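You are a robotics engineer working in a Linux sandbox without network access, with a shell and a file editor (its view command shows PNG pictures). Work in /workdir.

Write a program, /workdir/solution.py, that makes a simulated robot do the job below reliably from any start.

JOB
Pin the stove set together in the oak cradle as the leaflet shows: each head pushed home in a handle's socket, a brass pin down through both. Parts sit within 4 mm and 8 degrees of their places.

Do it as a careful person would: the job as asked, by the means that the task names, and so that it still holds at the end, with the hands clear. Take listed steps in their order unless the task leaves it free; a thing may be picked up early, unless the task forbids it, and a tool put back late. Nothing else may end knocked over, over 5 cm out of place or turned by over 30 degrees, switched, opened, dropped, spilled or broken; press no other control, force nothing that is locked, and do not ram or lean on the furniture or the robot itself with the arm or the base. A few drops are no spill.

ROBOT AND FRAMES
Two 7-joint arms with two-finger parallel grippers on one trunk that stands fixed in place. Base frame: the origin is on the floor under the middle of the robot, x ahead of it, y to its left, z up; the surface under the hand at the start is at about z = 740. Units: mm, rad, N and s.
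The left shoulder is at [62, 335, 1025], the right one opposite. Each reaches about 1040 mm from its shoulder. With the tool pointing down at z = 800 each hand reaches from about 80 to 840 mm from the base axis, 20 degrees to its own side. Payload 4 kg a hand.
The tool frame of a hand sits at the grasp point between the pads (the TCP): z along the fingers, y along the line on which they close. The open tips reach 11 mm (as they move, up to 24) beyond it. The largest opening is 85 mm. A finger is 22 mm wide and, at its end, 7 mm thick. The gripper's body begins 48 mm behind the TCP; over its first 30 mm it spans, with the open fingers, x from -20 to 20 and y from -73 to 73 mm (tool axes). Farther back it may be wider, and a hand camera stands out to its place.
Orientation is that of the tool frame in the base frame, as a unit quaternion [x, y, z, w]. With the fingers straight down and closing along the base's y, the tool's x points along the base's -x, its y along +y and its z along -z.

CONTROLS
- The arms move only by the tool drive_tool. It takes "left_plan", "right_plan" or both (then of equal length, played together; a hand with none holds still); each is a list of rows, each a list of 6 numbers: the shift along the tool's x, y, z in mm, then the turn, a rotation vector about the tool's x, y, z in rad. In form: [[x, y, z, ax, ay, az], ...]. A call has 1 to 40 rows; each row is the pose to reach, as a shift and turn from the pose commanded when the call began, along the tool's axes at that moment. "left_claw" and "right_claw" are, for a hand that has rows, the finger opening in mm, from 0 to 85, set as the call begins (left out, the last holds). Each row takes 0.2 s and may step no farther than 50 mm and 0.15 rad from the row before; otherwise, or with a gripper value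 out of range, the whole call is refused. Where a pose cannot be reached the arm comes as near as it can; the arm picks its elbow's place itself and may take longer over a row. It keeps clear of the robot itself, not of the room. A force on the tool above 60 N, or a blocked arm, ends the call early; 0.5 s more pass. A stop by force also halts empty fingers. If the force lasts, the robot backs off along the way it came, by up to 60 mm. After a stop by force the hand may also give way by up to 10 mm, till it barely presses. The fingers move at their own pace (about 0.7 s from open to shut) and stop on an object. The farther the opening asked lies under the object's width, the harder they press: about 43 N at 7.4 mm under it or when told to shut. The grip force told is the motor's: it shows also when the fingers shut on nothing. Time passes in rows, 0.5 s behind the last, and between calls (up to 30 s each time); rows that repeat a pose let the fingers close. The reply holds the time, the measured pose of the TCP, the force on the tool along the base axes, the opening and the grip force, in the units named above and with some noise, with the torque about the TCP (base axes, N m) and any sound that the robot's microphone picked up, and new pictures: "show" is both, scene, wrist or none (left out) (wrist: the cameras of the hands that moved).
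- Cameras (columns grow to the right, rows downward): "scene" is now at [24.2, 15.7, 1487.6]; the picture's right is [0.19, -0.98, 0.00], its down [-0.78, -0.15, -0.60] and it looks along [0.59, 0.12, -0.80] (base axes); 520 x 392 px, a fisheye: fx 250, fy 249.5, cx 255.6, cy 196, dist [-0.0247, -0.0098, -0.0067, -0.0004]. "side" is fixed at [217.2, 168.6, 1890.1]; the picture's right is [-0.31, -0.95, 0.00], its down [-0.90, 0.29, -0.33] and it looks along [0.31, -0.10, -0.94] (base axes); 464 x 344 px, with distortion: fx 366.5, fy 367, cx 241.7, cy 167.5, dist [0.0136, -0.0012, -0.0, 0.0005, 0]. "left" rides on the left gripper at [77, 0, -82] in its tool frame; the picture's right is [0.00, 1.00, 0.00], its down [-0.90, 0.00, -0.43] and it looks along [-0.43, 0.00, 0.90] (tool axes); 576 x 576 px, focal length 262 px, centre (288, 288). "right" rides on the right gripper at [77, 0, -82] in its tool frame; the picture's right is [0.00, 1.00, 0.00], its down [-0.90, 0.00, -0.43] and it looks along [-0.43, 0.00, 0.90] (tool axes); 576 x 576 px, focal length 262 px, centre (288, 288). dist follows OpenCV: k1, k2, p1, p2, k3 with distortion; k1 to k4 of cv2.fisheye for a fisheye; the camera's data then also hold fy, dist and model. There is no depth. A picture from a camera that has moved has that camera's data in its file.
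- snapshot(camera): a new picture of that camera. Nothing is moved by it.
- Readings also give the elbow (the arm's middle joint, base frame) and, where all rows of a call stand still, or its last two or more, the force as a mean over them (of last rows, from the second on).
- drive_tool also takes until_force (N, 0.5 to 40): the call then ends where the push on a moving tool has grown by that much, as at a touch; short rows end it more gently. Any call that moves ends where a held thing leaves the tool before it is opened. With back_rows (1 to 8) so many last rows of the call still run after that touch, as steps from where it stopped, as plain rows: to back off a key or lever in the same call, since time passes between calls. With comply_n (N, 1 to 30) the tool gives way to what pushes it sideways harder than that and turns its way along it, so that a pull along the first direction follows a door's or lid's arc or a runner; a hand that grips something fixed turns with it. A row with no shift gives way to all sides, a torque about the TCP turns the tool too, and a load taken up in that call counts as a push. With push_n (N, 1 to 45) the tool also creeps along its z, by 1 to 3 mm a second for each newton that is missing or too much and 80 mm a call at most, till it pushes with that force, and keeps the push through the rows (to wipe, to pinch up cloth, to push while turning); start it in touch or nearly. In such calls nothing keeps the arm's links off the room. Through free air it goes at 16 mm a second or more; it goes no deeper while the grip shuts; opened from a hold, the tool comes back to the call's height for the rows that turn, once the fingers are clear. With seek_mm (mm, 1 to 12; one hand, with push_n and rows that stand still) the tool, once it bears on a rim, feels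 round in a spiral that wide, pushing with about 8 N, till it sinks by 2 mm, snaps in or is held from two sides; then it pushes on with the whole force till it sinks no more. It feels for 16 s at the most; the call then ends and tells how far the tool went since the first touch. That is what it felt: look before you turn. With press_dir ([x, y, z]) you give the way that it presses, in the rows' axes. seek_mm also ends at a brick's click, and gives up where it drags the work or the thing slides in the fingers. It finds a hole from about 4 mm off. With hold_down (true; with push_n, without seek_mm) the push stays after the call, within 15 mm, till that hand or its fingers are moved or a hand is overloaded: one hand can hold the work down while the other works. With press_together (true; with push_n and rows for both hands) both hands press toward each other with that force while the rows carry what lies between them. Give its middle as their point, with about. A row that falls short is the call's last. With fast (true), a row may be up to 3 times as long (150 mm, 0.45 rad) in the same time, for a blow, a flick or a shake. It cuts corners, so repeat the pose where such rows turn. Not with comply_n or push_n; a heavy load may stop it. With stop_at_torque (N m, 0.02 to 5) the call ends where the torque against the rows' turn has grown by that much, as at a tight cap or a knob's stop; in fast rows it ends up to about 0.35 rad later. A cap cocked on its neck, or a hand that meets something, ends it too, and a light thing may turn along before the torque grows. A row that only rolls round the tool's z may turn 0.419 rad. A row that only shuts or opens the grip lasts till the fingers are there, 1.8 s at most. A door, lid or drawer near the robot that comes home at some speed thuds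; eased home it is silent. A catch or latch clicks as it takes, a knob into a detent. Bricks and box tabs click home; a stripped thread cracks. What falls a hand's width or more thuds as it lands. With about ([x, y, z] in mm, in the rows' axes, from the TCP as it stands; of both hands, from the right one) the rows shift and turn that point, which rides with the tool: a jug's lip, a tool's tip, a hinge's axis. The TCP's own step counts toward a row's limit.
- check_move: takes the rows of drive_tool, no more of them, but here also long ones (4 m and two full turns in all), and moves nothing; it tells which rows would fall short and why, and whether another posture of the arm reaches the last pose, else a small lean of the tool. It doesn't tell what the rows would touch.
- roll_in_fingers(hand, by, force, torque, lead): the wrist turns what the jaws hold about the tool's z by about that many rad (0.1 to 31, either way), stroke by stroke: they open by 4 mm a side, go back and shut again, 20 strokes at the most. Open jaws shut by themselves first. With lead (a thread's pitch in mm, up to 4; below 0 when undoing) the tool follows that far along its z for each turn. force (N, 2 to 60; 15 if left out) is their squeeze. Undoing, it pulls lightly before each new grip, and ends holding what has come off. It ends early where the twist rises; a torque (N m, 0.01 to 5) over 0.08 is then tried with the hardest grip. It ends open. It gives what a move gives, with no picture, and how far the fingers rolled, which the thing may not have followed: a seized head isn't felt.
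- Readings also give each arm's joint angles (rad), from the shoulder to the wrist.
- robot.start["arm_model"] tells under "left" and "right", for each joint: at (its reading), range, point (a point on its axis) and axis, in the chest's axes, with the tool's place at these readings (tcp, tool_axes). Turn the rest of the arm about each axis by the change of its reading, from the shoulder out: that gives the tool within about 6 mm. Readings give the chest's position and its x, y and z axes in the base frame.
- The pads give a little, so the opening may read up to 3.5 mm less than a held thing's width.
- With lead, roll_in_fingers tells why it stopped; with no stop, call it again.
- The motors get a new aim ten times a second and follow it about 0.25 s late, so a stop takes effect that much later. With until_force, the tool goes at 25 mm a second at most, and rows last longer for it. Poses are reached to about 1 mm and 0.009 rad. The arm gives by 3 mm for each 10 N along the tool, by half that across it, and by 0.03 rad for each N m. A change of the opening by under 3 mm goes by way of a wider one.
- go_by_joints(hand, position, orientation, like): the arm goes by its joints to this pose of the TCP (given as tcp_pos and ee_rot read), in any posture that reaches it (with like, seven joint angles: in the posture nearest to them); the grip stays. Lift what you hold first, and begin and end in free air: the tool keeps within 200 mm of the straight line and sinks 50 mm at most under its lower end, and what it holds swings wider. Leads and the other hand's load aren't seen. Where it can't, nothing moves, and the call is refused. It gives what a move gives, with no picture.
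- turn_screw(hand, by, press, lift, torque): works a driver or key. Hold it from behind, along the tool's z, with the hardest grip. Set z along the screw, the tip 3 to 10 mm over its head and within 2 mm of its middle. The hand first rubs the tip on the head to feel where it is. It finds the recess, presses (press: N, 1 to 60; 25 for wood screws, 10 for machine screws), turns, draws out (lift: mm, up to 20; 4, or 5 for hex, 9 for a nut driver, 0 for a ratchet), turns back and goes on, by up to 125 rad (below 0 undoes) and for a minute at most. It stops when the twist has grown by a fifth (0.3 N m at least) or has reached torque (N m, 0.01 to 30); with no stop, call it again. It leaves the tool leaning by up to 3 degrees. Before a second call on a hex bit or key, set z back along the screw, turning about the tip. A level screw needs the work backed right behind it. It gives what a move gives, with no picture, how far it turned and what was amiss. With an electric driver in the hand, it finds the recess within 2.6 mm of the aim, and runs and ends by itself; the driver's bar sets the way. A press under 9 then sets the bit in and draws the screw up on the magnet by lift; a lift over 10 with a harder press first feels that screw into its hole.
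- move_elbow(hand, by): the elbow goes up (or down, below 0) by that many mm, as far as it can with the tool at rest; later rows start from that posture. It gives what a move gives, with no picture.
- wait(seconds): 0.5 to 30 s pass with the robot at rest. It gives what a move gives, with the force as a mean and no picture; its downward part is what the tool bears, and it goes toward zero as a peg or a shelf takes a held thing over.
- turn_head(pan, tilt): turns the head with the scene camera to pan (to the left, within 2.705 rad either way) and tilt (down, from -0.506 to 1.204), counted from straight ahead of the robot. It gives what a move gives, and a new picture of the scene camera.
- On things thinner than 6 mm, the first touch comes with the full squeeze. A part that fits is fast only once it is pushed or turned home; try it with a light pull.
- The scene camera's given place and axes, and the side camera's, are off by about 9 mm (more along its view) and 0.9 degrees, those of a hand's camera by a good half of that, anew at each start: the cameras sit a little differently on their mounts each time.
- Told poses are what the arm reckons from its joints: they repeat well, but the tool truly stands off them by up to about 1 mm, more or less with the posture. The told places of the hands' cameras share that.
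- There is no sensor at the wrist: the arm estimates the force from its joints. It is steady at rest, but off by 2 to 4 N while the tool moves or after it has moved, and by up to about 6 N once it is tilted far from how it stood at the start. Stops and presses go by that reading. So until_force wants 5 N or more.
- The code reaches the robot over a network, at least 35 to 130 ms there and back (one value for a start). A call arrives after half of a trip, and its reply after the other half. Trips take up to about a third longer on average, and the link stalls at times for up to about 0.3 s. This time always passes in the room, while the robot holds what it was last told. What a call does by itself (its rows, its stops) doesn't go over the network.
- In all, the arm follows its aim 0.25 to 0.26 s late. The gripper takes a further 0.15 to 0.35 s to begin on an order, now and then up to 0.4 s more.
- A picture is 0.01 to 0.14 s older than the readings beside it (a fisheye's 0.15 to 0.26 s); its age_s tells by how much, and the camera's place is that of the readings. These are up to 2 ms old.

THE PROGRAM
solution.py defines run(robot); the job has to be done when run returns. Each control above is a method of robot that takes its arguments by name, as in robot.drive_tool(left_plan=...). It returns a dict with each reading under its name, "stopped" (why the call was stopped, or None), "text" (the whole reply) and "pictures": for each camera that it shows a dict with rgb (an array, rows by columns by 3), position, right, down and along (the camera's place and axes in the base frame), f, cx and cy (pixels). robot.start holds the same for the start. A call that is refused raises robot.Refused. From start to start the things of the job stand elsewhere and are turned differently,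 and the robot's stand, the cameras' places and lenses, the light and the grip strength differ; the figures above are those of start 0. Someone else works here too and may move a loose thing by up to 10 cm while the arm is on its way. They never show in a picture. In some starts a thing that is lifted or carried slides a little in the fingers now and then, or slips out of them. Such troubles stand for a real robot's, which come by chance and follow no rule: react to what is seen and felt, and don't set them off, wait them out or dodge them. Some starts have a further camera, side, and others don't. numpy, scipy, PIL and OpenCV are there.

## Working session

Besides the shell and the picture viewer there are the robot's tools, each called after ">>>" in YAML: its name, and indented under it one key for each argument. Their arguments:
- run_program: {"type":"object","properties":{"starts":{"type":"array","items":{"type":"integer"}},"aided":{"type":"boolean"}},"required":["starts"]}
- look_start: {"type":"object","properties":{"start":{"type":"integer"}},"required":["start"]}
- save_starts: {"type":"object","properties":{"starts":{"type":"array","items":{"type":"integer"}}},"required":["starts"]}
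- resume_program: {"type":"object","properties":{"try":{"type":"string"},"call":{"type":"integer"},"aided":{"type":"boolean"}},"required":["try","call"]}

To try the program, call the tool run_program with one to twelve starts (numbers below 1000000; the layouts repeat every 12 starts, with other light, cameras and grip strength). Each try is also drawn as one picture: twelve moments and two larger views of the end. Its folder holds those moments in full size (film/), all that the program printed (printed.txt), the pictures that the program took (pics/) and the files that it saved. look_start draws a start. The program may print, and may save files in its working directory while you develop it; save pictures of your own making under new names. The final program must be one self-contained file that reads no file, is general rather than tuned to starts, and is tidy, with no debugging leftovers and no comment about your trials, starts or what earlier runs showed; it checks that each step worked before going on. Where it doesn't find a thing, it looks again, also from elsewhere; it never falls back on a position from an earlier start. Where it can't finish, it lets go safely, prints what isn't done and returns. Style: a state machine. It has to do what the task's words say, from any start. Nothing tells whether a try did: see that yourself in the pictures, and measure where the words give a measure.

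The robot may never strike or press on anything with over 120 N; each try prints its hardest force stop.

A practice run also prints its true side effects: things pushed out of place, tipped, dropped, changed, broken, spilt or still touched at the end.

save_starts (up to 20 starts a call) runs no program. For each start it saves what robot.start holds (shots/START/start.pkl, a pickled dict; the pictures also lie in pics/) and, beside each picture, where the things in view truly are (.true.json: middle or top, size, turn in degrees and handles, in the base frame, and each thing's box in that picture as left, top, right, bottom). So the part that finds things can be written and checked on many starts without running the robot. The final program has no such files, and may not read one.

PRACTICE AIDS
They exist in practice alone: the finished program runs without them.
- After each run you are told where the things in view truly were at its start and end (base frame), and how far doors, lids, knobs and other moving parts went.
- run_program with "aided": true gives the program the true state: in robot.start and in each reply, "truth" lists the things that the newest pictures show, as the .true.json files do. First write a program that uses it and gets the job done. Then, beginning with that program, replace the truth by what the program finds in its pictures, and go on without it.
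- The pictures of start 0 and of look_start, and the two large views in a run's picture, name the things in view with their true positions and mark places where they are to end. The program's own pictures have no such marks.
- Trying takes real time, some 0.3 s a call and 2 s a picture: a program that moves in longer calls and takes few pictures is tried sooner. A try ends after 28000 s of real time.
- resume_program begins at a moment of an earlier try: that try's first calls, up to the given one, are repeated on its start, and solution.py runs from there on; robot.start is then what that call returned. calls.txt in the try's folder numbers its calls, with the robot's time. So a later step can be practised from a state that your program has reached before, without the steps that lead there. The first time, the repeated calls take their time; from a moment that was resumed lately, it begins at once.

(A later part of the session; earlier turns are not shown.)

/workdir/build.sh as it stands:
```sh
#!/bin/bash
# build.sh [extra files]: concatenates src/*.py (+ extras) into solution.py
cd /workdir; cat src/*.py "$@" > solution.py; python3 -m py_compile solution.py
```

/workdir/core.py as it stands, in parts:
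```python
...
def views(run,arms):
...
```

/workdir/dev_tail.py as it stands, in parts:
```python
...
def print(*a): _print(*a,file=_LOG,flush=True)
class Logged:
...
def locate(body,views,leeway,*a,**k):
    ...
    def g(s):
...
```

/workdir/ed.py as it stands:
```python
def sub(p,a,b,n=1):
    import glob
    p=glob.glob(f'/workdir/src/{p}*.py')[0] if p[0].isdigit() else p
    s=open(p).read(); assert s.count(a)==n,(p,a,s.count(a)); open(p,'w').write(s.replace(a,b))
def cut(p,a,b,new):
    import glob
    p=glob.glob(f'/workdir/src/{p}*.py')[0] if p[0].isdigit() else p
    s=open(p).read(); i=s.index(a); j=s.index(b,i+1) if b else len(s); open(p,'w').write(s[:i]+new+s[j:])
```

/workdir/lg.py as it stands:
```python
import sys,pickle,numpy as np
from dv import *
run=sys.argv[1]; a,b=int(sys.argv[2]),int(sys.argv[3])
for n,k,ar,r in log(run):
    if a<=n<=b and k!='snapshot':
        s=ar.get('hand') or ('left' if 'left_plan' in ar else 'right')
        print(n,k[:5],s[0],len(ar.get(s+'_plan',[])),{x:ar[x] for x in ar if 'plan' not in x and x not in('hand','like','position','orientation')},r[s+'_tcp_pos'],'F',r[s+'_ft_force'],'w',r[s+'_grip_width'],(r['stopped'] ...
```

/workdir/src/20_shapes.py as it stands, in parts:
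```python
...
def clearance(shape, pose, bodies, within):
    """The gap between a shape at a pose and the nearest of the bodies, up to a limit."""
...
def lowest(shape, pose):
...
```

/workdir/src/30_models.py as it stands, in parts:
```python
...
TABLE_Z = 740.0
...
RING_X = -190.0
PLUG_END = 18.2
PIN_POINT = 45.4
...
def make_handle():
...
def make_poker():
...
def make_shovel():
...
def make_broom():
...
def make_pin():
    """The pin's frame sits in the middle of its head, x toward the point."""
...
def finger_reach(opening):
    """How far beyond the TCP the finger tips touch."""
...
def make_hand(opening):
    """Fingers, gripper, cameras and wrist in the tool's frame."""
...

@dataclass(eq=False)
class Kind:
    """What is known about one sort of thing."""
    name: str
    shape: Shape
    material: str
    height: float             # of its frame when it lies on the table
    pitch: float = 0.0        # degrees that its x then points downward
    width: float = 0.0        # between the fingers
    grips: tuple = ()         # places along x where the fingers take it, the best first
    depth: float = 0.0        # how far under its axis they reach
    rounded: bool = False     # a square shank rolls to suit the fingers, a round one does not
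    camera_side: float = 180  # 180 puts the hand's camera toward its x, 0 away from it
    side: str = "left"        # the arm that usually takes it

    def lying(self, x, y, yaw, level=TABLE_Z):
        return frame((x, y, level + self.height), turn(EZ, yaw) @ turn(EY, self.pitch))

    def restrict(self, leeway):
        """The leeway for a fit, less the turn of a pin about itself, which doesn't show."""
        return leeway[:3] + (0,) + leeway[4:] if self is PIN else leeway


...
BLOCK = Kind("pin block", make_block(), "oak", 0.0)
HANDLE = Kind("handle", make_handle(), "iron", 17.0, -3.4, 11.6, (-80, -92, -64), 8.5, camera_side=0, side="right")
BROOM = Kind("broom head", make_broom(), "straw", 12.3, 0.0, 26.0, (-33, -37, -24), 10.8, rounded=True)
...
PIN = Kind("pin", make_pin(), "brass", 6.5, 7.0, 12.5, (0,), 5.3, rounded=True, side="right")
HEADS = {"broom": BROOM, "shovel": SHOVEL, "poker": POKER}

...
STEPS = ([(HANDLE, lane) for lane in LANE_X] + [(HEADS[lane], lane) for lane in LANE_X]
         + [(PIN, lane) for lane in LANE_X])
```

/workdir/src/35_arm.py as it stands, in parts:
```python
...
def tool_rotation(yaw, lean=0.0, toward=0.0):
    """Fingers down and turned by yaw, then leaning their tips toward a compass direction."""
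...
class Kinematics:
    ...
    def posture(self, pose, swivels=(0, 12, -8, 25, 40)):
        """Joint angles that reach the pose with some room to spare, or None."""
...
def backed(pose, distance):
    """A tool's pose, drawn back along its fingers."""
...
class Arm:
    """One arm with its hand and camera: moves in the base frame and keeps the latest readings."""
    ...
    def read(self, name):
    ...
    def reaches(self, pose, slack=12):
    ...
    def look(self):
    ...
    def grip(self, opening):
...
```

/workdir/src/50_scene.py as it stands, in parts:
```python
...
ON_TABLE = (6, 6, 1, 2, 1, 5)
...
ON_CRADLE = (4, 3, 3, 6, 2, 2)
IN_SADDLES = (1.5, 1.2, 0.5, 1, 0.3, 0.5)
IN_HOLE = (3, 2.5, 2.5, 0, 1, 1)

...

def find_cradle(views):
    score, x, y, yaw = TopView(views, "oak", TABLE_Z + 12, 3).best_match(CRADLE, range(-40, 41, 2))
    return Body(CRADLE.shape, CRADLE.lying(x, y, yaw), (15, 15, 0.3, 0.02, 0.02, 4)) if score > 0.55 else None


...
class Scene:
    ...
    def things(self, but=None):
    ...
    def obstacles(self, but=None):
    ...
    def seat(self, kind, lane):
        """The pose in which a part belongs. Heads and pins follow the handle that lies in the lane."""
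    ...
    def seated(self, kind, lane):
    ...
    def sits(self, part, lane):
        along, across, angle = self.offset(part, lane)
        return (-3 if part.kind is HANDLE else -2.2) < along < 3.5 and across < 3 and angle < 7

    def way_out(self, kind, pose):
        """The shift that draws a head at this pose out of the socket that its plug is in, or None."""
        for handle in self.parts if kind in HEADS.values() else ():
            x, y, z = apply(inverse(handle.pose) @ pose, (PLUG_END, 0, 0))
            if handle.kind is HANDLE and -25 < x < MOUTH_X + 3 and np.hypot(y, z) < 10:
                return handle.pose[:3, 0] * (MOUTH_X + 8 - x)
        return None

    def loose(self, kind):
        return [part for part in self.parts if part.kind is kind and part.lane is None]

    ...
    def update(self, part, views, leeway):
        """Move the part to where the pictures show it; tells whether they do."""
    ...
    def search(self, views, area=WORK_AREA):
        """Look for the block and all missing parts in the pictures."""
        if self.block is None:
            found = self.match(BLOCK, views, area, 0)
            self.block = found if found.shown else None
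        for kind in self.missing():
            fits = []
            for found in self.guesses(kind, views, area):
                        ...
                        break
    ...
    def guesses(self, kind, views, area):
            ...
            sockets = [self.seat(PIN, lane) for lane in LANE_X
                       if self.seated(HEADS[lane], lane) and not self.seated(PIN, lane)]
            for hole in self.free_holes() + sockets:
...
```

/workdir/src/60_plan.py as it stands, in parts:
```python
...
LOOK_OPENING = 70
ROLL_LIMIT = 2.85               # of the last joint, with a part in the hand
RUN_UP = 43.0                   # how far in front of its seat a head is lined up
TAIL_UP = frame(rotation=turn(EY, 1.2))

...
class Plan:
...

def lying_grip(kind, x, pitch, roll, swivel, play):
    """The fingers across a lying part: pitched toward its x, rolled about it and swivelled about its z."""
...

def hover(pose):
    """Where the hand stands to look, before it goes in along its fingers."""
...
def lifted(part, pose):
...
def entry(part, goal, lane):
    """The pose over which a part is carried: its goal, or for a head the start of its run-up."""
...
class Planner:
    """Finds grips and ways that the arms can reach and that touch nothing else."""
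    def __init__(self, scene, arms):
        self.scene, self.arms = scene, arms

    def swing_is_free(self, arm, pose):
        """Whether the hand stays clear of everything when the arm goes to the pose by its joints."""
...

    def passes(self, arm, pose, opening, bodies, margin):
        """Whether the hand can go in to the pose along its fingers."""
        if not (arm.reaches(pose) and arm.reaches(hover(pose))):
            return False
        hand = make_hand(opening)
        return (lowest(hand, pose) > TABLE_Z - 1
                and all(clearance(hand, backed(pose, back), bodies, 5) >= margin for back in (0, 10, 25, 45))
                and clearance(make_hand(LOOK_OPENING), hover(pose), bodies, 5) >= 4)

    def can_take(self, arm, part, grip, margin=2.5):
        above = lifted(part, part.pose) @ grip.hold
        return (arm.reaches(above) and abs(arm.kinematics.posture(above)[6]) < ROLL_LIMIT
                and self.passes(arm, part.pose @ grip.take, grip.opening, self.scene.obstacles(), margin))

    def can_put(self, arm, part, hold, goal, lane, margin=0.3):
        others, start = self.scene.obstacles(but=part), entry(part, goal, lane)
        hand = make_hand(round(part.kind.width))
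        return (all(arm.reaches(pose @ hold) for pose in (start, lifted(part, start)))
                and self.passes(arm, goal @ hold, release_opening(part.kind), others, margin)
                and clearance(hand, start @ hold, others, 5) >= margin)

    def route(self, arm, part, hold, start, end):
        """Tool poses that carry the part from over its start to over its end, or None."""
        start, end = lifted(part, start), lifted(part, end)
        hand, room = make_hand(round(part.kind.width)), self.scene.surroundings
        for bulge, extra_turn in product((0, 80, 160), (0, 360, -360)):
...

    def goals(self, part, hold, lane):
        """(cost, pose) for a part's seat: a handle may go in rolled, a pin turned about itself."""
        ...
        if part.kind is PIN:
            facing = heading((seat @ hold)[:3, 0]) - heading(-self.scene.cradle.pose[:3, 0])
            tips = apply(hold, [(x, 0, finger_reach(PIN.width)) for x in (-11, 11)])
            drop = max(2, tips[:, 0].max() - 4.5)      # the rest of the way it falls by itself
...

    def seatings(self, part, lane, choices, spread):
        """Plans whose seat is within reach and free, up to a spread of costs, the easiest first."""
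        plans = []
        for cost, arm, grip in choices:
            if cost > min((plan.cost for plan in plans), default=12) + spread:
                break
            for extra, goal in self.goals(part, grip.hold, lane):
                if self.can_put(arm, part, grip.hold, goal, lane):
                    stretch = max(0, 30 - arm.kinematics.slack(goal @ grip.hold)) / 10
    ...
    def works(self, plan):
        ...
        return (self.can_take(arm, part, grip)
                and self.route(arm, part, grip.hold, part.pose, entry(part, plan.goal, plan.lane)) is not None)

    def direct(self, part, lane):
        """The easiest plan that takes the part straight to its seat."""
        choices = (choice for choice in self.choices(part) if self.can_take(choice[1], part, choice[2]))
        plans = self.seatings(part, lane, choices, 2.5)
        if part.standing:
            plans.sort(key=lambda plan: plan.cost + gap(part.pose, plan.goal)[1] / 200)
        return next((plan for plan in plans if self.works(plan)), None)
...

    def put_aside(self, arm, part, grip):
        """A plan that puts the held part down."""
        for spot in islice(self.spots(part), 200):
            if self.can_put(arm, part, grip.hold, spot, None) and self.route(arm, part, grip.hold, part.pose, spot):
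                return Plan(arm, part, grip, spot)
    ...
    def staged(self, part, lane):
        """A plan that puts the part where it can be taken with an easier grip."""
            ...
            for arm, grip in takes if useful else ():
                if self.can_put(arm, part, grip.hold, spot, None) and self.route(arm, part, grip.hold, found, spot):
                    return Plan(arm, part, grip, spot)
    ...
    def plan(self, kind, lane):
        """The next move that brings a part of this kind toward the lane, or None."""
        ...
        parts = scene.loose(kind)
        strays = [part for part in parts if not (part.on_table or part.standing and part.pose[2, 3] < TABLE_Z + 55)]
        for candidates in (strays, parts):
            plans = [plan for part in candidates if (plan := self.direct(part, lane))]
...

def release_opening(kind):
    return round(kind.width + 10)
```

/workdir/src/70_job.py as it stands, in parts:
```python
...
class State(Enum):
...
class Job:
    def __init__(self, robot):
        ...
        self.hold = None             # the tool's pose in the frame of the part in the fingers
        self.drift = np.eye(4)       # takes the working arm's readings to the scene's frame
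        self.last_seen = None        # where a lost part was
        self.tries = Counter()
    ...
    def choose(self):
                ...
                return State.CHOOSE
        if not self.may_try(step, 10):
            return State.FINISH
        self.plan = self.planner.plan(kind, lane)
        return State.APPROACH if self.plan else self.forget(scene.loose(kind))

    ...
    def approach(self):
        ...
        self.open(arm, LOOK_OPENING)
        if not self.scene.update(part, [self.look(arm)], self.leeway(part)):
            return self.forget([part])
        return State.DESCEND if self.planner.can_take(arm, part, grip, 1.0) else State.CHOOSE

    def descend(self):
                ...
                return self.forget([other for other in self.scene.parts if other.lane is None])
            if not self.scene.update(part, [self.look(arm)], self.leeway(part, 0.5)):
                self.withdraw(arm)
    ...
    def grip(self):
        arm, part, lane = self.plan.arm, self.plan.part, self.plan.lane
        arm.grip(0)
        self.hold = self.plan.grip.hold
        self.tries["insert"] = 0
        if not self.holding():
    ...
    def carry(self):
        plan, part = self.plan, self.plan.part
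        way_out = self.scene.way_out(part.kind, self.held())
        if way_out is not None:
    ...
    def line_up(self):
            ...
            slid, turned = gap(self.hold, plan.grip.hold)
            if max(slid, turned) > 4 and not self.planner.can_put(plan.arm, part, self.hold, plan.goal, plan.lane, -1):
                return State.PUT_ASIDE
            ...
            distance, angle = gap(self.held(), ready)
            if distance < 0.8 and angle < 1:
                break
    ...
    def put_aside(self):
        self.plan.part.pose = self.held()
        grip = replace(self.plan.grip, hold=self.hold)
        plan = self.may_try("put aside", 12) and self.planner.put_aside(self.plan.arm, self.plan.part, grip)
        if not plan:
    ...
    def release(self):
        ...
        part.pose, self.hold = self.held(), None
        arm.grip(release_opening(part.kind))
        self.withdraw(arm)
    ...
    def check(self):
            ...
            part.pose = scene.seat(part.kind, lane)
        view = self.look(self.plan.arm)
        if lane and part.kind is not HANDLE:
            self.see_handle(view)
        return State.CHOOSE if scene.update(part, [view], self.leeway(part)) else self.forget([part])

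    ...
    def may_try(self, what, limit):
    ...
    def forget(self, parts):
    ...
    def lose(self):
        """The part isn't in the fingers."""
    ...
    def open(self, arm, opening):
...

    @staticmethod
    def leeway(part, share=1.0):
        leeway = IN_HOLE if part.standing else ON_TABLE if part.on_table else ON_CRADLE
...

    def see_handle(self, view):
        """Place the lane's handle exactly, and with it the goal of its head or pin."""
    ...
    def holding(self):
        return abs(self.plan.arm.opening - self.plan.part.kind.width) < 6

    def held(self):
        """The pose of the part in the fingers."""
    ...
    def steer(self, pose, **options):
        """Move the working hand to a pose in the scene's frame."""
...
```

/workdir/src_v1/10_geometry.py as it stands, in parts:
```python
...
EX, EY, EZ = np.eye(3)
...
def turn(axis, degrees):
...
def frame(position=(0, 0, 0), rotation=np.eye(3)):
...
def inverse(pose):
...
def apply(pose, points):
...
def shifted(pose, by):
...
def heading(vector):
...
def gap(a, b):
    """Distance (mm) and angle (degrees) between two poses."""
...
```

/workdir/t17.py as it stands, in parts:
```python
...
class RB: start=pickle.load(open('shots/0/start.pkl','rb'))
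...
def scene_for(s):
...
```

```bash
cd /workdir && awk '/^#7[0-9]-.*grip>/{p=1} /put_aside>/{p=0} /^#21[0-9]-.*grip>|^#22[0-9]-.*grip>/{p=1} /^#24[0-9].*check/{p=0} p' runs/013_start5/dev.txt | cut -c1-125 | head -60; python3 lg.py 013_start5 78 86 | cut -c1-150;  python3 lg.py 013_start5 226 242 | cut -c1-150
```

```text
#79-79 grip>CARRY w11.9 cpu0
     fit#25 han v82 0.85/117 [0.0,0.2,-0.4,-0.4,-0.3,0.0]
the handle isn't in the fingers
#82-86 line_up>SEARCH  cpu0
     fit#26 han v89 0.50/625 [16.8,4.0,14.0,3.3,4.1,2.2] x3
     fit#27 han v89 0.92/648 [0.9,-0.7,1.0,-6.7,0.2,-0.3] x3
#87-93 search>CHOOSE missing [] cpu2
handle sits in the poker lane
#94-93 choose>APPROACH l broom head->broom c0.5 p5 r0 sw0 o44 at [747.4, 441.3, 751.1][93.0, 1.1, -0.9] cpu1
     fit#28 bro v98 0.76/244 [-4.6,-0.3,0.2,-1.1,0.9,-0.4]
     fit#29 bro v102 0.77/152 [-0.4,0.7,0.1,0.0,0.1,-0.4]
#103-103 grip>CARRY w26.7 cpu0
     fit#30 bro v107 0.80/86 [-3.1,-0.2,6.2,1.3,-6.8,0.4]
     fit#31 han v107 0.85/84 [-0.5,-0.2,0.0,0.2,0.0,-0.0]
#107-107 line_up>PUT_ASIDE hold [-3.1,-0.2,6.2,1.3,-6.8,0.4] drift [-0.0,-0.2,-0.2,0.1,-0.0,0.1] cpu0
#216-216 grip>CARRY w12.7 cpu0
     fit#77 pin v219 1.00/66 [0.2,0.2,0.3,0.0,-1.1,0.4]
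     fit#78 han v219 0.87/197 [-0.6,-0.2,0.1,0.1,0.2,0.0]
     fit#79 pin v221 1.00/66 [0.2,0.0,-0.2,-0.0,0.2,0.2]
     fit#80 han v221 0.84/195 [-0.7,-0.1,0.1,0.0,0.2,0.1]
     fit#81 pin v223 1.00/66 [-0.1,-0.0,-0.1,0.0,-0.2,0.2]
     fit#82 han v223 0.83/162 [-0.6,0.0,0.1,0.1,0.1,0.1]
     fit#83 pin v225 0.95/66 [-0.3,0.0,0.3,0.0,-0.5,0.6]
     fit#84 han v225 0.83/161 [-0.5,-0.0,0.1,0.2,0.1,0.1]
#219-226 line_up>INSERT hold [0.2,0.2,0.3,-0.0,-1.6,1.4] drift [0.3,-0.5,-0.4,0.1,0.2,-0.0] cpu1
#227-228 insert>LINE_UP [-41.6,1.4,0.7,-0.3,0.0,0.6] F[1.0, -0.0, -0.0] cpu0
     fit#85 pin v229 1.00/66 [-0.4,0.1,-0.2,-0.0,1.4,0.2]
     fit#86 han v229 0.87/161 [-0.5,0.1,0.0,0.1,0.1,0.2]
     fit#87 pin v231 1.00/66 [0.2,0.3,0.4,-0.0,-0.8,1.2]
     fit#88 han v231 0.85/165 [-0.7,-0.1,0.1,0.0,-0.1,0.2]
     fit#89 pin v233 1.00/67 [-0.1,0.0,-0.1,0.0,-0.1,0.3]
     fit#90 han v233 0.87/163 [-0.6,0.1,0.0,0.2,0.0,0.1]
#229-233 line_up>INSERT hold [-0.1,0.7,0.4,-0.0,-1.1,3.1] drift [0.4,-0.5,-0.2,0.0,0.1,0.0] cpu1
#234-235 insert>LINE_UP [-41.3,-0.1,-0.1,0.0,-0.0,0.5] F[1.0, -1.0, -1.0] cpu0
     fit#91 pin v236 0.91/68 [-0.3,0.6,-0.1,0.0,-0.6,1.5]
     fit#92 han v236 0.92/167 [-0.7,0.2,0.1,0.1,0.1,0.1]
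     fit#93 pin v238 1.00/68 [0.1,-0.2,0.2,-0.0,-0.2,0.4]
     fit#94 han v238 0.87/173 [-0.8,0.1,0.0,0.3,0.1,0.2]
     fit#95 pin v240 1.00/68 [0.1,0.0,0.0,0.0,-0.5,0.7]
     fit#96 han v240 0.88/169 [-0.9,0.2,0.1,0.3,0.1,0.1]
#236-240 line_up>INSERT hold [-0.3,1.1,0.5,-0.0,-2.4,5.7] drift [0.0,-0.6,-0.4,0.1,0.1,-0.0] cpu0
#241-241 insert>RELEASE [2.0,1.3,0.9,0.2,-0.1,-0.1] F[0.0, -2.0, 6.0] cpu0
     fit#97 han v245 0.88/157 [-0.7,-0.2,0.1,0.2,0.1,0.1]
     fit#98 pin v245 0.96/52 [0.1,0.5,-0.0,-0.0,-0.2,0.1]
79 drive r 3 {'right_claw': 0.0} [767.3, -355.8, 771.3] F [0.7, 0.8, 0.1] w 11.9 
80 drive r 9 {} [767.4, -355.7, 854.1] F [-0.1, -0.3, -4.4] w 11.9 
81 drive r 18 {} [552.9, 10.4, 856.7] F [0.3, -1.1, -3.4] w 11.9 
83 drive r 3 {} [554.9, 12.3, 835.0] F [-0.7, 0.2, -0.6] w 0.0 
84 drive r 3 {'right_claw': 22.0} [554.9, 12.3, 833.6] F [-0.3, 0.2, -0.3] w 21.9 
85 drive r 8 {} [555.4, 18.2, 898.9] F [-0.3, 0.0, -0.3] w 21.9 
86 drive r 3 {'right_claw': 70.0} [555.3, 18.1, 898.6] F [-0.4, -0.1, 0.0] w 70.5 
226 drive r 2 {'until_force': 10} [733.4, 90.1, 871.4] F [0.2, -1.2, 0.3] w 12.7 
227 drive r 20 {'until_force': 8} [734.4, 90.3, 866.0] F [0.4, -1.1, 0.1] w 12.7 stopped in row 8 (right hand): the force on the tool changed by as mu
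228 drive r 2 {} [731.9, 89.4, 872.0] F [0.9, -0.5, -0.4] w 12.7 
230 drive r 2 {'until_force': 10} [735.2, 88.4, 872.1] F [0.7, -1.1, 0.1] w 12.7 
232 drive r 2 {'until_force': 10} [734.1, 88.4, 871.1] F [0.4, -1.1, 0.0] w 12.7 
234 drive r 20 {'until_force': 8} [735.4, 89.1, 866.4] F [1.1, -0.9, 0.6] w 12.7 stopped in row 7 (right hand): the force on the tool changed by as mu
235 drive r 2 {} [733.4, 88.9, 871.1] F [1.3, -0.6, -0.8] w 12.7 
237 drive r 2 {'until_force': 10} [731.7, 88.5, 871.3] F [0.8, -0.8, -0.7] w 12.7 
239 drive r 2 {'until_force': 10} [731.3, 88.9, 870.1] F [0.7, -0.6, -0.2] w 12.7 
241 drive r 20 {'until_force': 8} [730.8, 89.0, 827.0] F [0.1, -2.0, 6.3] w 12.7 
242 drive r 3 {'right_claw': 22.0} [730.9, 89.0, 826.9] F [0.9, -0.9, -0.2] w 21.9 
```

```bash
cd /workdir && cat > p3.py <<'E'
from ed import *
# grips carry their own width
cut('30','    width: float = 0.0 ','    camera_side','''    grips: tuple = ()         # the places where the fingers take it, the best first
''')
sub('30','''@dataclass(eq=False)
class Kind:''','''@dataclass(frozen=True)
class Place:
    """A place on a part for the fingers."""
    x: float
    width: float
    depth: float              # how far under the part's axis they reach
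    rounded: bool = False     # a square shank rolls to suit the fingers, a round one does not
    cost: float = 0.0


@dataclass(eq=False)
class Kind:''')
sub('30','    grips: tuple = ()         # the places where the fingers take it, the best first\n','    places: tuple = ()\n')
cut('30','HANDLE = Kind(','HEADS = {','''PLUG = Place(-3, 24, 8, True, 6)
HANDLE = Kind("handle", make_handle(), "iron", 17.0, -3.4,
              (Place(-80, 11.6, 8.5), Place(-92, 11.6, 8.5, cost=1), Place(-64, 11.6, 8.5, cost=2),
               Place(-125, 15, 7, True, 6), Place(-5, 31, 9, True, 8)), camera_side=0, side="right")
BROOM = Kind("broom head", make_broom(), "straw", 12.3, 0.0,
             (Place(-33, 26, 10.8, True), Place(-37, 26, 10.8, True, 1), Place(-24, 26, 10.8, True, 2), PLUG))
SHOVEL = Kind("shovel head", make_shovel(), "iron", 12.2, 0.0, (Place(-48, 13, 9), PLUG))
POKER = Kind("poker head", make_poker(), "iron", 13.3, -3.4,
             (Place(-42, 11, 6.5), Place(-62, 11, 6.5, cost=1), Place(-85, 11, 5.5, cost=5), PLUG))
PIN = Kind("pin", make_pin(), "brass", 6.5, 7.0, (Place(0, 12.5, 5.3, True), Place(20, 5, 3, True, 5)), side="right")
''')
cut('60','@dataclass\nclass Grip','@dataclass\nclass Plan','''@dataclass(eq=False)
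class Grip:
    """A way to take a part; both poses are the tool's, in the part's frame."""
    cost: float
    width: float
    opening: int
    take: np.ndarray    # with the fingers still open
    hold: np.ndarray    # once they have shut and turned the part to suit them

    @property
    def release(self):
        return round(self.width + 10)

    def taken(self, pose):
        """Where a part at this pose is, once the fingers have shut."""
        return pose @ self.take @ inverse(self.hold)


''')
cut('60','def lying_grip','def hover','''def lying_grip(kind, place, camera_side, pitch, roll, swivel, play):
    """The fingers across a lying part: pitched toward its x, rolled about it and swivelled about its z."""
    opening = round((place.width + 22 * np.sin(np.radians(abs(swivel)))) / np.cos(np.radians(swivel)) + play)
    level = turn(EY, -pitch) @ tool_rotation(kind.camera_side + camera_side)
    rotation = turn(EX, roll) @ level
    corners = np.array([(a, b * (width / 2 + 7), finger_reach(width))
                        for a in (11, -11) for b in (1, -1) for width in (opening, place.width)])
    back = (-place.depth - (corners @ rotation.T)[:, 2].min()) / -rotation[2, 2]
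    beyond = finger_reach(place.width) - back
    cos, sin = np.cos(np.radians(pitch)), np.sin(np.radians(abs(pitch)))
    covered = 11 / cos + min(11 / cos, beyond / max(sin, 1e-6))
    if beyond * cos + 11 * sin < min(3, place.width / 7) or covered < 10:
        return None
    middle = frame((place.x, 0, 0))
    hand = backed(frame((np.sign(pitch) * (11 / cos - covered / 2), 0, 0), level), back)
    rolled = frame(rotation=turn(EX, roll)) @ hand
    cost = (place.cost + abs(pitch) / 10 + abs(roll) / (5 if place.rounded else 2) + abs(swivel) / 5
            + 2 * (play < 12) + 8 * (camera_side != 0))
    return Grip(cost, place.width, opening, middle @ frame(rotation=turn(EZ, swivel)) @ rolled,
                middle @ (rolled if place.rounded and kind is not PIN else hand))


def standing_grip(lean, spin):
    """The fingers on the head of an upright pin."""
    width = PIN.places[0].width
    hand = frame(rotation=turn(EY, lean - 90) @ tool_rotation(180))
    hand = backed(hand, finger_reach(width) - 4.0 * np.cos(np.radians(lean)))
    return Grip(lean / 10, width, 30, frame(rotation=turn(EX, spin)) @ hand, hand)


@cache
def grips_for(kind, standing):
    """All ways to take a part, the easiest first."""
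    if standing:
        grips = [standing_grip(*choice) for choice in product((0, 8, 15, 22, 29, 36), range(0, 360, 30))]
    else:
        pitches = (0, 5, 10, 16, 24, 32, 38, 44) if kind is not PIN else (0, 15, 30, 48, 55, 60)
        choices = product(kind.places, (0, 180), both_ways(pitches), both_ways((0, 5, 10, 15, 20)), both_ways((0, 20, 35)), (18, 9))
        grips = [lying_grip(kind, *choice) for choice in choices]
    return sorted((grip for grip in grips if grip), key=lambda grip: grip.cost)


def both_ways(angles):
    return sorted({sign * angle for angle in angles for sign in (1, -1)}, key=abs)


''')
cut('60','    def passes(self','    def route(self','''    def passes(self, arm, pose, opening, bodies, margin):
        """Whether the hand can go in to the pose along its fingers."""
        hand = make_hand(opening)
        return (all(clearance(hand, backed(pose, back), bodies, 5) >= margin for back in (0, 10, 25, 45))
                and arm.reaches(pose) and arm.reaches(hover(pose))
                and clearance(make_hand(LOOK_OPENING), hover(pose), bodies, 5) >= 4)

    def can_take(self, arm, part, grip, margin=None):
        """The finger tips may come down to whatever the part lies on."""
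        pose, above = part.pose @ grip.take, lifted(part, grip.taken(part.pose)) @ grip.hold
        return (lowest(make_hand(grip.opening), pose) > TABLE_Z - 1 and arm.reaches(pose)
                and self.passes(arm, backed(pose, 3.5), grip.opening, self.scene.obstacles(), self.margin if margin is None else margin)
                and arm.reaches(above) and abs(arm.kinematics.posture(above)[6]) < ROLL_LIMIT)

    def can_put(self, arm, part, grip, goal, lane, margin=0.3):
        others, start = self.scene.obstacles(but=part), entry(part, goal, lane)
        hand = make_hand(round(grip.width))
        return (all(arm.reaches(pose @ grip.hold) for pose in (start, lifted(part, start)))
                and lowest(hand, goal @ grip.hold) > TABLE_Z - 2
                and self.passes(arm, goal @ grip.hold, grip.release, others, margin)
                and clearance(hand, start @ grip.hold, others, 5) >= margin)

''')
sub('60','def route(self, arm, part, hold, start, end):','def route(self, arm, part, grip, start, end):')
sub('60','hand, room = make_hand(round(part.kind.width)), self.scene.surroundings','hand, hold, room = make_hand(round(grip.width)), grip.hold, self.scene.surroundings')
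sub('60','def goals(self, part, hold, lane):','def goals(self, part, grip, lane):')
sub('60','heading((seat @ hold)[:3, 0])','heading((seat @ grip.hold)[:3, 0])')
sub('60','apply(hold, [(x, 0, finger_reach(PIN.width))','apply(grip.hold, [(x, 0, finger_reach(grip.width))')
sub('60','self.goals(part, grip.hold, lane)','self.goals(part, grip, lane)')
sub('60','self.can_put(arm, part, grip.hold, ','self.can_put(arm, part, grip, ',3)
sub('60','self.route(arm, part, grip.hold, part.pose, entry','self.route(arm, part, grip, grip.taken(part.pose), entry')
sub('60','self.route(arm, part, grip.hold, part.pose, spot)','self.route(arm, part, grip, part.pose, spot)')
sub('60','self.route(arm, part, grip.hold, found, spot)','self.route(arm, part, grip, grip.taken(found), spot)')
sub('60','gap(part.pose, plan.goal)[1] / 200','gap(plan.grip.taken(part.pose), plan.goal)[1] / 200')
sub('60','        self.scene, self.arms = scene, arms\n','        self.scene, self.arms = scene, arms\n        self.margin = MARGINS[0]\n')
sub('60','TAIL_UP =','MARGINS = (2.5, 2.5, 1, 0, -1.5)  # room around the fingers; less of it each time that no plan is found\nTAIL_UP =')
cut('60','def release_opening',None,'')
E
cp -r src src_v2 && python3 p3.py && cat > t26.py <<'E'
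from t17 import *
arms=[Arm(RB,'left'),Arm(RB,'right')]
sc=scene_for(0); P=Planner(sc,arms)
for kind,lane in STEPS[:-1]:
    q=sc.loose(kind)[0]; q.pose=sc.seat(kind,lane); q.lane=lane
pin=sc.loose(PIN)[0]; rng=np.random.default_rng(0); res=[]
print(len(grips_for(PIN,False)),len(grips_for(HANDLE,False)))
while len(res)<30:
    x,y,yaw=rng.uniform(-105,140),rng.uniform(-210,60),rng.uniform(0,360)
    pin.pose=PIN.lying(638+x,89+y,yaw,752.6)
    if clearance(PIN.shape,pin.pose,sc.obstacles(but=pin),5)<-0.1: continue
    pin.pose=PIN.lying(638+x,89+y,yaw,752.3)
    t=time.time(); got=None
    for m in (2.5,0):
        got=next(((m,a.side[0],round(g.cost,1),g.width) for c,a,g in P.choices(pin) if P.can_take(a,pin,g,m)),None)
        if got: break
    res.append(got); print(round(x),round(y),round(yaw),got,'%.1f'%(time.time()-t),end=' | ')
print(sum(r is not None for r in res))
E
python3 t26.py
```

```text
572 9316
51 -137 15 (2.5, 'r', 1.5, 12.5) 0.0 | -32 -96 10 (2.5, 'r', 1.0, 12.5) 0.0 | -75 -29 233 (2.5, 'r', 14.0, 5) 1.0 | 46 -106 359 (2.5, 'r', 1.5, 12.5) 0.0 | 135 -25 234 None 1.2 | 64 -105 49 (2.5, 'r', 1.5, 12.5) 0.0 | 72 -68 112 (2.5, 'r', 9.0, 5) 0.2 | 14 30 336 (0, 'r', 13.5, 5) 1.6 | -17 -56 116 (0, 'r', 10.5, 12.5) 2.6 | 41 -119 141 (2.5, 'r', 1.0, 12.5) 0.0 | -46 27 21 (0, 'r', 1.5, 12.5) 1.7 | 90 -148 19 None 0.9 | -6 -156 33 None 2.6 | 37 -129 242 (0, 'r', 2.0, 12.5) 1.4 | -56 44 131 (2.5, 'r', 13.0, 5) 0.6 | -79 -40 334 (0, 'r', 10.0, 5) 2.6 | 3 48 180 None 3.5 | -1 -43 358 None 2.7 | 127 -86 273 None 0.6 | 17 -67 283 None 3.0 | 122 51 5 (0, 'l', 6.5, 5) 0.5 | 107 55 345 None 1.0 | -69 53 320 (0, 'r', 9.0, 12.5) 2.1 | 96 -80 84 None 1.2 | 91 39 96 None 1.8 | 27 -90 335 (2.5, 'r', 5.0, 12.5) 0.1 | 81 -72 334 (2.5, 'r', 5.5, 12.5) 0.0 | -21 -94 348 (2.5, 'l',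 8.8, 12.5) 0.6 | 33 -140 87 (0, 'r', 4.5, 12.5) 1.4 | 113 -149 45 (2.5, 'r', 10.5, 12.5) 0.1 | 20
```

```bash
cd /workdir && cat > p4.py <<'E'
from ed import *
sub('30','Place(20, 5, 3, True, 5)), side="right")','Place(-6, 12.5, 5.3, True, 4),\n            Place(20, 5, 3, True, 6), Place(38, 5, 1, True, 8)), side="right")')
sub('30','PIN = Kind("pin", make_pin(), "brass", 6.5, 7.0, (Place','PIN = Kind("pin", make_pin(), "brass", 6.5, 7.0,\n           (Place')
cut('50','    def way_out(self','    def loose(self','')
sub('60','''    def can_take(self''','''    def way_out(self, part, grip, pose):
        """How far along its x a part must be drawn, out of a socket or from under something, to be lifted."""
        others, hand = self.scene.obstacles(but=part), make_hand(round(grip.width))
        for shift in both_ways(range(0, 60, 6)):
            drawn = pose @ frame((shift, 0, 0))
            if (all(clearance(part.shape, shifted(drawn, up * EZ), others, 2) > (1 if shift else -1.5) for up in range(8, 56, 6))
                    and all(clearance(hand, shifted(pose, 3 * EZ) @ frame((x, 0, 0)) @ grip.hold, others, 2) > -1
                            for x in np.linspace(0, shift, 5)[1:] if shift)):
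                return shift
        return None

    def can_take(self''')
sub('60','''                and arm.reaches(above) and abs(arm.kinematics.posture(above)[6]) < ROLL_LIMIT)''','''                and arm.reaches(above) and abs(arm.kinematics.posture(above)[6]) < ROLL_LIMIT
                and (part.kind is not PIN or part.standing or self.way_out(part, grip, grip.taken(part.pose)) is not None))''')
sub('60','''                if self.can_put(arm, part, grip, spot, None) and self.route(arm, part, grip, grip.taken(found), spot):
                    return Plan(arm, part, grip, spot)
        return None
''','''                if self.can_put(arm, part, grip, spot, None) and self.route(arm, part, grip, grip.taken(found), spot):
                    return Plan(arm, part, grip, spot)
        plans = (self.put_aside(arm, part, grip, grip.taken(found)) for arm, grip in takes if part.stray)
        return next((plan for plan in plans if plan), None)
''')
sub('60','def put_aside(self, arm, part, grip):\n        """A plan that puts the held part down."""','def put_aside(self, arm, part, grip, start):\n        """A plan that puts the part down anywhere."""')
sub('60','self.route(arm, part, grip, part.pose, spot)','self.route(arm, part, grip, start, spot)')
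sub('60','''        strays = [part for part in parts if not (part.on_table or part.standing and part.pose[2, 3] < TABLE_Z + 55)]
        for candidates in (strays, parts):''','''        for candidates in ([part for part in parts if part.stray], [part for part in parts if not part.stray]):''')
sub('50','''

def find_cradle''','''
    @property
    def stray(self):
        """Whether it lies neither on the table nor in the block."""
        return not (self.on_table or self.standing and self.pose[2, 3] < TABLE_Z + 55)


def find_cradle''')
sub('50','IN_HOLE =','IN_SOCKET = (3, 1, 0.7, 5, 0.7, 1.5)\nIN_HOLE =')
sub('50','< along < 3.5 and across < 3 and angle < 7','< along < 3.5 and across < 3.5 and angle < 6')
sub('50','if self.seated(HEADS[lane], lane) and not self.seated(PIN, lane)]','if self.seated(HANDLE, lane) and not self.seated(PIN, lane)]')
sub('50','''        """Look for the block and all missing parts in the pictures."""
''','''        """Look whether the known parts are still in their places, then for the block and all missing parts."""
        for part in list(self.parts):
            seen = locate(part, views, part.leeway_at_rest(0.5), self.things(but=part))
            if seen.seen > 100 and not seen.shown:
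                self.parts.remove(part)
''')
sub('50','''        return not (self.on_table or self.standing and self.pose[2, 3] < TABLE_Z + 55)
''','''        return not (self.on_table or self.standing and self.pose[2, 3] < TABLE_Z + 55)

    def leeway_at_rest(self, share=1.0):
        leeway = IN_HOLE if self.standing else ON_TABLE if self.on_table else ON_CRADLE
        return self.kind.restrict(tuple(share * value for value in leeway))
''')
cut('70','    @staticmethod\n    def leeway','    def see_handle','')
sub('70','self.leeway(part, 0.5)','part.leeway_at_rest(0.5)')
sub('70','''        view = self.look(self.plan.arm)
        if lane and part.kind is not HANDLE:
            self.see_handle(view)
        return State.CHOOSE if scene.update(part, [view], self.leeway(part)) else self.forget([part])''','''        views = [self.look(self.plan.arm)]
        if lane and part.kind is not HANDLE:
            self.see_handle(views[0])
        in_socket = lane and part.kind in HEADS.values() and scene.update(part, views, IN_SOCKET)
        return State.CHOOSE if in_socket or scene.update(part, views, part.leeway_at_rest()) else self.forget([part])''')
sub('70','self.leeway(part)','part.leeway_at_rest()')
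sub('70','self.planner.can_take(arm, part, grip, 1.0)','self.planner.can_take(arm, part, grip, self.planner.margin - 1.5)')
sub('70','''        self.plan = self.planner.plan(kind, lane)
        return State.APPROACH if self.plan else self.forget(scene.loose(kind))''','''        self.planner.margin = MARGINS[min(self.tries["no plan", step], len(MARGINS) - 1)]
        self.plan = self.planner.plan(kind, lane)
        if self.plan:
            return State.APPROACH
        return self.forget(scene.loose(kind)) if self.may_try(("no plan", step), len(MARGINS)) else State.FINISH''')
sub('70','if not self.may_try(step, 10):','if not self.may_try(step, 20):')
sub('70','''        arm, part, lane = self.plan.arm, self.plan.part, self.plan.lane
        arm.grip(0)
        self.hold = self.plan.grip.hold
''','''        arm, part, lane = self.plan.arm, self.plan.part, self.plan.lane
        arm.grip(0)
        self.hold = self.plan.grip.hold
''')
cut('70','        way_out = self.scene','        self.drift = np.eye(4)\n        arrived','''        if shift := self.planner.way_out(part, self.actual_grip(), self.held()):
            self.steer(shifted(self.held(), 1.5 * EZ) @ frame((shift, 0, 0)) @ self.hold, step=8)
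        self.steer(lifted(part, self.held()) @ self.hold, step=15)
        if not self.holding():
            return self.lose()
        route = self.planner.route(plan.arm, part, self.actual_grip(), self.held(), entry(part, plan.goal, plan.lane))
''')
sub('70','self.planner.can_put(plan.arm, part, self.hold, plan.goal','self.planner.can_put(plan.arm, part, self.actual_grip(), plan.goal')
sub('70','''            if distance < 0.8 and angle < 1:''','''            if distance < 1.2 and angle < 1.5 and gap(self.held() @ part.kind.lead, ready @ part.kind.lead)[0] < 0.8:''')
sub('70','''        grip = replace(self.plan.grip, hold=self.hold)
        plan = self.may_try("put aside", 12) and self.planner.put_aside(self.plan.arm, self.plan.part, grip)''','''        plan = self.may_try("put aside", 12) and self.planner.put_aside(self.plan.arm, self.plan.part, self.actual_grip(), self.held())''')
sub('70','arm.grip(release_opening(part.kind))','arm.grip(self.plan.grip.release)',2)
sub('70','''        return abs(self.plan.arm.opening - self.plan.part.kind.width) < 6
''','''        return self.plan.arm.opening > 2 and abs(self.plan.arm.opening - self.plan.grip.width) < 6

    def actual_grip(self):
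        return replace(self.plan.grip, hold=self.hold)
''')
sub('30','''    def restrict(self''','''    @property
    def lead(self):
        """The point that has to find its way in: a handle's ring, a head's plug, a pin's point."""
        return frame(({HANDLE: RING_X, PIN: PIN_POINT}.get(self, PLUG_END), 0, 0))

    def restrict(self''')
s=open('t17.py').read()
E
python3 p4.py && python3 t26.py && python3 t17.py | cut -c1-110
```

```text
1052 9316
51 -137 15 (2.5, 'r', 1.5, 12.5) 0.1 | -32 -96 10 (2.5, 'r', 1.0, 12.5) 0.1 | -75 -29 233 None 11.0 | 46 -106 359 (2.5, 'r', 1.5, 12.5) 0.0 | 135 -25 234 None 2.1 | 64 -105 49 (2.5, 'r', 1.5, 12.5) 0.0 | 72 -68 112 (2.5, 'r', 10.0, 5) 0.3 | 14 30 336 (0, 'r', 14.5, 5) 2.8 | -17 -56 116 None 10.4 | 41 -119 141 (2.5, 'r', 1.0, 12.5) 0.0 | -46 27 21 None 10.3 | 90 -148 19 None 1.8 | -6 -156 33 None 4.7 | 37 -129 242 (2.5, 'r', 6.0, 12.5) 0.1 | -56 44 131 (2.5, 'r', 14.0, 5) 1.0 | -79 -40 334 (0, 'r', 10.0, 5) 6.3 | 3 48 180 None 6.6 | -1 -43 358 None 5.4 | 127 -86 273 None 1.3 | 17 -67 283 None 6.5 | 122 51 5 (0, 'l', 7.5, 5) 1.2 | 107 55 345 None 2.2 | -69 53 320 None 10.2 | 96 -80 84 None 2.6 | 91 39 96 None 3.9 | 27 -90 335 (2.5, 'r', 5.0, 12.5) 0.1 | 81 -72 334 (2.5, 'r', 5.5, 12.5) 0.1 | -21 -94 348 (2.5, 'r', 6.5, 12.5) 0.3 | 33 -140 87 (0, 'r', 4.5, 12.5) 2.7 | 113 -149 45 None 4.6 | 15
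0 9
    han broom r c3.1 x-81 p16 r0 sw0 o30 t19/17 s94/36 11.6s
    han shovel r c0.0 x-80 p0 r0 sw0 o30 t3/0 s79/60 2.3s
    bro broom l c2.0 x-33 p0 r10 sw0 o44 t10/10 s27/70 1.8s
    pin broom r c2.2 x-4 p68 r0 sw120 o30 t22/22 s380/31 5.1s
    pin shovel r c0.8 x-4 p82 r0 sw120 o30 t8/8 s311/49 6.5s
    pin poker r c0.0 x-4 p90 r0 sw120 o30 t0/0 s261/77 3.8s
1 9
    han broom r c3.1 x-80 p0 r0 sw0 o30 t3/12 s101/29 8.8s
    bro broom l*STAGE(760,520,89) c0.0 x-32 p-16 r-10 sw0 o44 t19/19 s36/43 7.2s
    bro broom l c1.0 x-33 p10 r0 sw0 o44 t10/10 s26/31 0.6s
    pin broom r c2.2 x-4 p68 r0 sw120 o30 t22/22 s380/31 5.0s
    pin shovel r c0.8 x-4 p82 r0 sw120 o30 t8/8 s311/49 6.3s
    pin poker r c0.0 x-4 p90 r0 sw120 o30 t0/0 s261/77 3.6s
2 9
    han broom r c4.0 x-80 p10 r0 sw0 o30 t13/16 s44/32 9.0s
    bro broom l c2.0 x-33 p0 r10 sw0 o44 t10/10 s30/84 0.5s
    pin broom r c3.0 x-4 p61 r0 sw60 o30 t29/29 s385/29 3.9s
    pin shovel r c1.5 x-4 p75 r0 sw90 o30 t15/15 s343/47 5.9s
    pin poker r c0.0 x-4 p90 r0 sw90 o30 t0/0 s248/44 3.4s
3 9
    han broom r c7.5 x-80 p5 r0 sw0 o21 t8/21 s41/37 9.2s
    han shovel r c0.6 x-80 p5 r0 sw0 o30 t8/5 s43/29 2.4s
    bro broom l c4.4 x-33 p24 r10 sw0 o44 t26/26 s20/48 0.6s
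    pok shovel l*STAGE(610,370,-135) c0.0 x-42 p0 r0 sw0 o29 t3/3 s138/134 0.4s
    pin broom r c3.4 x-4 p61 r0 sw60 o30 t29/29 s355/41 3.3s
    pin shovel r c1.5 x-4 p75 r0 sw120 o30 t15/15 s298/42 5.3s
    pin poker r c0.0 x-4 p90 r0 sw120 o30 t0/0 s214/38 3.3s
4 9
    han broom r c4.0 x-80 p10 r0 sw0 o30 t13/16 s95/32 10.7s
    han shovel r c0.0 x-80 p0 r0 sw0 o30 t3/0 s105/33 2.2s
    bro broom l c1.6 x-33 p16 r0 sw0 o44 t16/16 s51/45 0.6s
    pin broom r c3.0 x-4 p61 r0 sw60 o30 t29/29 s385/29 4.1s
    pin shovel r c1.5 x-4 p75 r0 sw90 o30 t15/15 s343/47 5.9s
    pin poker r c0.0 x-4 p90 r0 sw90 o30 t0/0 s248/44 3.2s
5 9
    han broom r c3.1 x-80 p0 r0 sw0 o30 t3/12 s73/29 8.0s
    han shovel r c0.0 x-80 p0 r0 sw0 o30 t3/0 s108/60 2.0s
    bro broom l c1.0 x-33 p10 r0 sw0 o44 t10/10 s41/31 0.8s
    pin broom r c2.2 x-4 p68 r0 sw120 o30 t22/22 s380/31 5.0s
    pin shovel r c0.8 x-4 p82 r0 sw120 o30 t8/8 s311/49 6.2s
    pin poker r c0.0 x-4 p90 r0 sw120 o30 t0/0 s261/77 3.6s
6 9
    han broom r c4.5 x-80 p5 r0 sw0 o30 t8/17 s31/37 9.9s
    han shovel r c0.0 x-80 p0 r0 sw0 o30 t3/0 s103/33 2.2s
    bro broom l c2.4 x-33 p24 r0 sw0 o44 t24/24 s33/50 0.4s
    pin broom r c3.0 x-4 p61 r0 sw60 o30 t29/29 s385/29 4.2s
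    pin shovel r c1.5 x-4 p75 r0 sw90 o30 t15/15 s343/47 6.1s
    pin poker r c0.0 x-4 p90 r0 sw90 o30 t0/0 s248/44 3.3s
7 9
    han broom r c4.5 x-80 p-5 r0 sw0 o30 t2/17 s120/35 8.7s
    bro broom l c11.1 x-35 p38 r5 sw20 o54 t38/38 s17/17 0.8s
    pok shovel l*STAGE(710,270,-45) c0.0 x-42 p0 r0 sw0 o29 t3/3 s107/126 0.4s
    pin broom r c2.2 x-4 p68 r0 sw120 o30 t22/22 s308/42 4.7s
    pin shovel r c0.8 x-4 p82 r0 sw120 o30 t8/8 s259/62 6.3s
    pin poker r c0.0 x-4 p90 r0 sw120 o30 t0/0 s224/93 3.6s
8 9
    han broom r c6.1 x-80 p-5 r0 sw0 o30 t2/21 s80/24 6.7s
    bro broom l*STAGE(760,470,-90) c0.0 x-32 p-24 r5 sw0 o44 t24/24 s28/60 3.3s
    bro broom l c1.0 x-33 p0 r5 sw0 o44 t5/5 s40/57 0.7s
    pin broom r c3.0 x-4 p61 r0 sw60 o30 t29/29 s385/29 3.9s
    pin shovel r c1.5 x-4 p75 r0 sw90 o30 t15/15 s343/47 5.9s
    pin poker r c0.0 x-4 p90 r0 sw90 o30 t0/0 s248/44 3.4s
9 9
    han broom r c3.1 x-80 p0 r0 sw0 o30 t3/12 s98/29 8.1s
    han shovel r c0.0 x-80 p0 r0 sw0 o30 t3/0 s61/60 2.0s
    sho broom l*STAGE(760,370,0) c0.0 x-48 p0 r0 sw0 o31 t0/0 s91/80 0.4s
    bro broom l c6.6 x-33 p16 r20 sw0 o44 t25/25 s25/147 0.3s
    pin broom r c2.2 x-4 p68 r0 sw120 o30 t22/22 s380/31 4.7s
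    pin shovel r c0.8 x-4 p82 r0 sw120 o30 t8/8 s311/49 5.8s
    pin poker r c0.0 x-4 p90 r0 sw120 o30 t0/0 s261/77 3.4s
10 9
    han broom r c5.1 x-80 p10 r0 sw0 o30 t13/19 s86/29 8.4s
    han shovel r c0.6 x-80 p5 r0 sw0 o30 t8/5 s44/29 2.6s
    bro broom l c10.3 x-35 p38 r5 sw20 o54 t38/38 s19/25 0.7s
    pin broom r c3.4 x-4 p61 r0 sw60 o30 t29/29 s355/41 3.1s
    pin shovel r c1.5 x-4 p75 r0 sw120 o30 t15/15 s298/42 4.8s
    pin poker r c0.0 x-4 p90 r0 sw120 o30 t0/0 s214/38 3.1s
11 9
    han broom r c4.5 x-80 p10 r0 sw0 o21 t13/12 s61/41 6.2s
    bro broom l c6.4 x-33 p24 r0 sw20 o54 t24/24 s23/39 3.2s
    pin broom r c1.9 x-4 p75 r0 sw120 o30 t15/15 s340/26 6.5s
    pin shovel r c0.0 x-4 p90 r0 sw120 o30 t0/0 s273/40 6.5s
    pin poker r c0.0 x-4 p90 r0 sw120 o30 t0/0 s270/107 3.6s
```

```bash
cd /workdir && cat > p5.py <<'E'
from ed import *
sub('60','''                and (part.kind is not PIN or part.standing or self.way_out(part, grip, grip.taken(part.pose)) is not None))''',
'''                and not (part.stray and self.margin > 2 and self.way_out(part, grip, grip.taken(part.pose)) is None))''')
sub('60','''    def seatings(self, part, lane, choices, spread):
        """Plans whose seat is within reach and free, up to a spread of costs, the easiest first."""''','''    def seatings(self, part, lane, choices, spread, limit=14):
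        """Plans whose seat is within reach and free, up to a spread of costs, the easiest first."""''')
sub('60','''            if cost > min((plan.cost for plan in plans), default=12) + spread:''','''            if cost > min([limit] + [plan.cost + spread for plan in plans]):''')
sub('60','''    def direct(self, part, lane):''','''    def direct(self, part, lane, limit):''')
sub('60','''        choices = (choice for choice in self.choices(part) if self.can_take(choice[1], part, choice[2]))
        plans = self.seatings(part, lane, choices, 2.5)''','''        choices = ((cost, arm, grip) for cost, arm, grip in self.choices(part) if cost < limit and self.can_take(arm, part, grip))
        plans = self.seatings(part, lane, choices, 2.5)''')
sub('60','spread, limit=14):','spread):')
sub('60','min([limit] + [plan.cost + spread for plan in plans])','min((plan.cost for plan in plans), default=14) + spread')
cut('60','        for candidates in ([part',None,'''        for candidates in ([part for part in parts if part.stray], [part for part in parts if not part.stray]):
            if plan := self.best_direct(candidates, lane, 9):
                return plan
            for part in candidates:
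                if plan := self.staged(part, lane):
                    return plan
        return self.best_direct(parts, lane, 16)

    def best_direct(self, parts, lane, limit):
        """A part close beside the cradle goes first: it is harder to take once that fills up."""
        plans = [plan for part in parts if (plan := self.direct(part, lane, limit))]
        return min(plans, default=None,
                   key=lambda plan: plan.cost + clearance(plan.part.shape, plan.part.pose, [self.scene.cradle], 30) / 5)


''')
E
python3 p5.py && cat > dev_drop.py <<'E'
# ---- development: let parts fall on purpose
import random as _rnd
DROP={'handle':0.4,'broom head':0.3,'shovel head':0.3,'poker head':0.3,'pin':0.4}; DROP_MAX=3; _dropped=[]
_carry=Job.carry; _follow=Arm.follow; _R=_rnd.Random()
def _c(s):
    step=(s.plan.part.kind.name,s.plan.lane)
    if s.plan.lane and step not in _dropped and len(_dropped)<DROP_MAX and _R.random()<DROP[step[0]]:
        def f(arm,poses,**o):
            if abs(poses[-1][2,3]-arm.pose[2,3])>200 or np.linalg.norm((poses[-1]-arm.pose)[:2,3])<70: return _follow(arm,poses,**o)
            Arm.follow=_follow; _dropped.append(step); k=max(1,int(len(poses)*_R.uniform(0.4,0.95)))
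            _follow(arm,poses[:k]); print('DROP',step[0][:3],arm.pose[:3,3].round().tolist())
            _follow(arm,(poses[k:]+poses[-1:]*4)[:4],**{arm.side+'_claw':s.plan.grip.width+12.}); arm.grip(0); return False
        Arm.follow=f
    try: return _carry(s)
    finally: Arm.follow=_follow
Job.carry=_c
E
./build.sh dev_tail.py dev_drop.py
```

```text
(no output)
```

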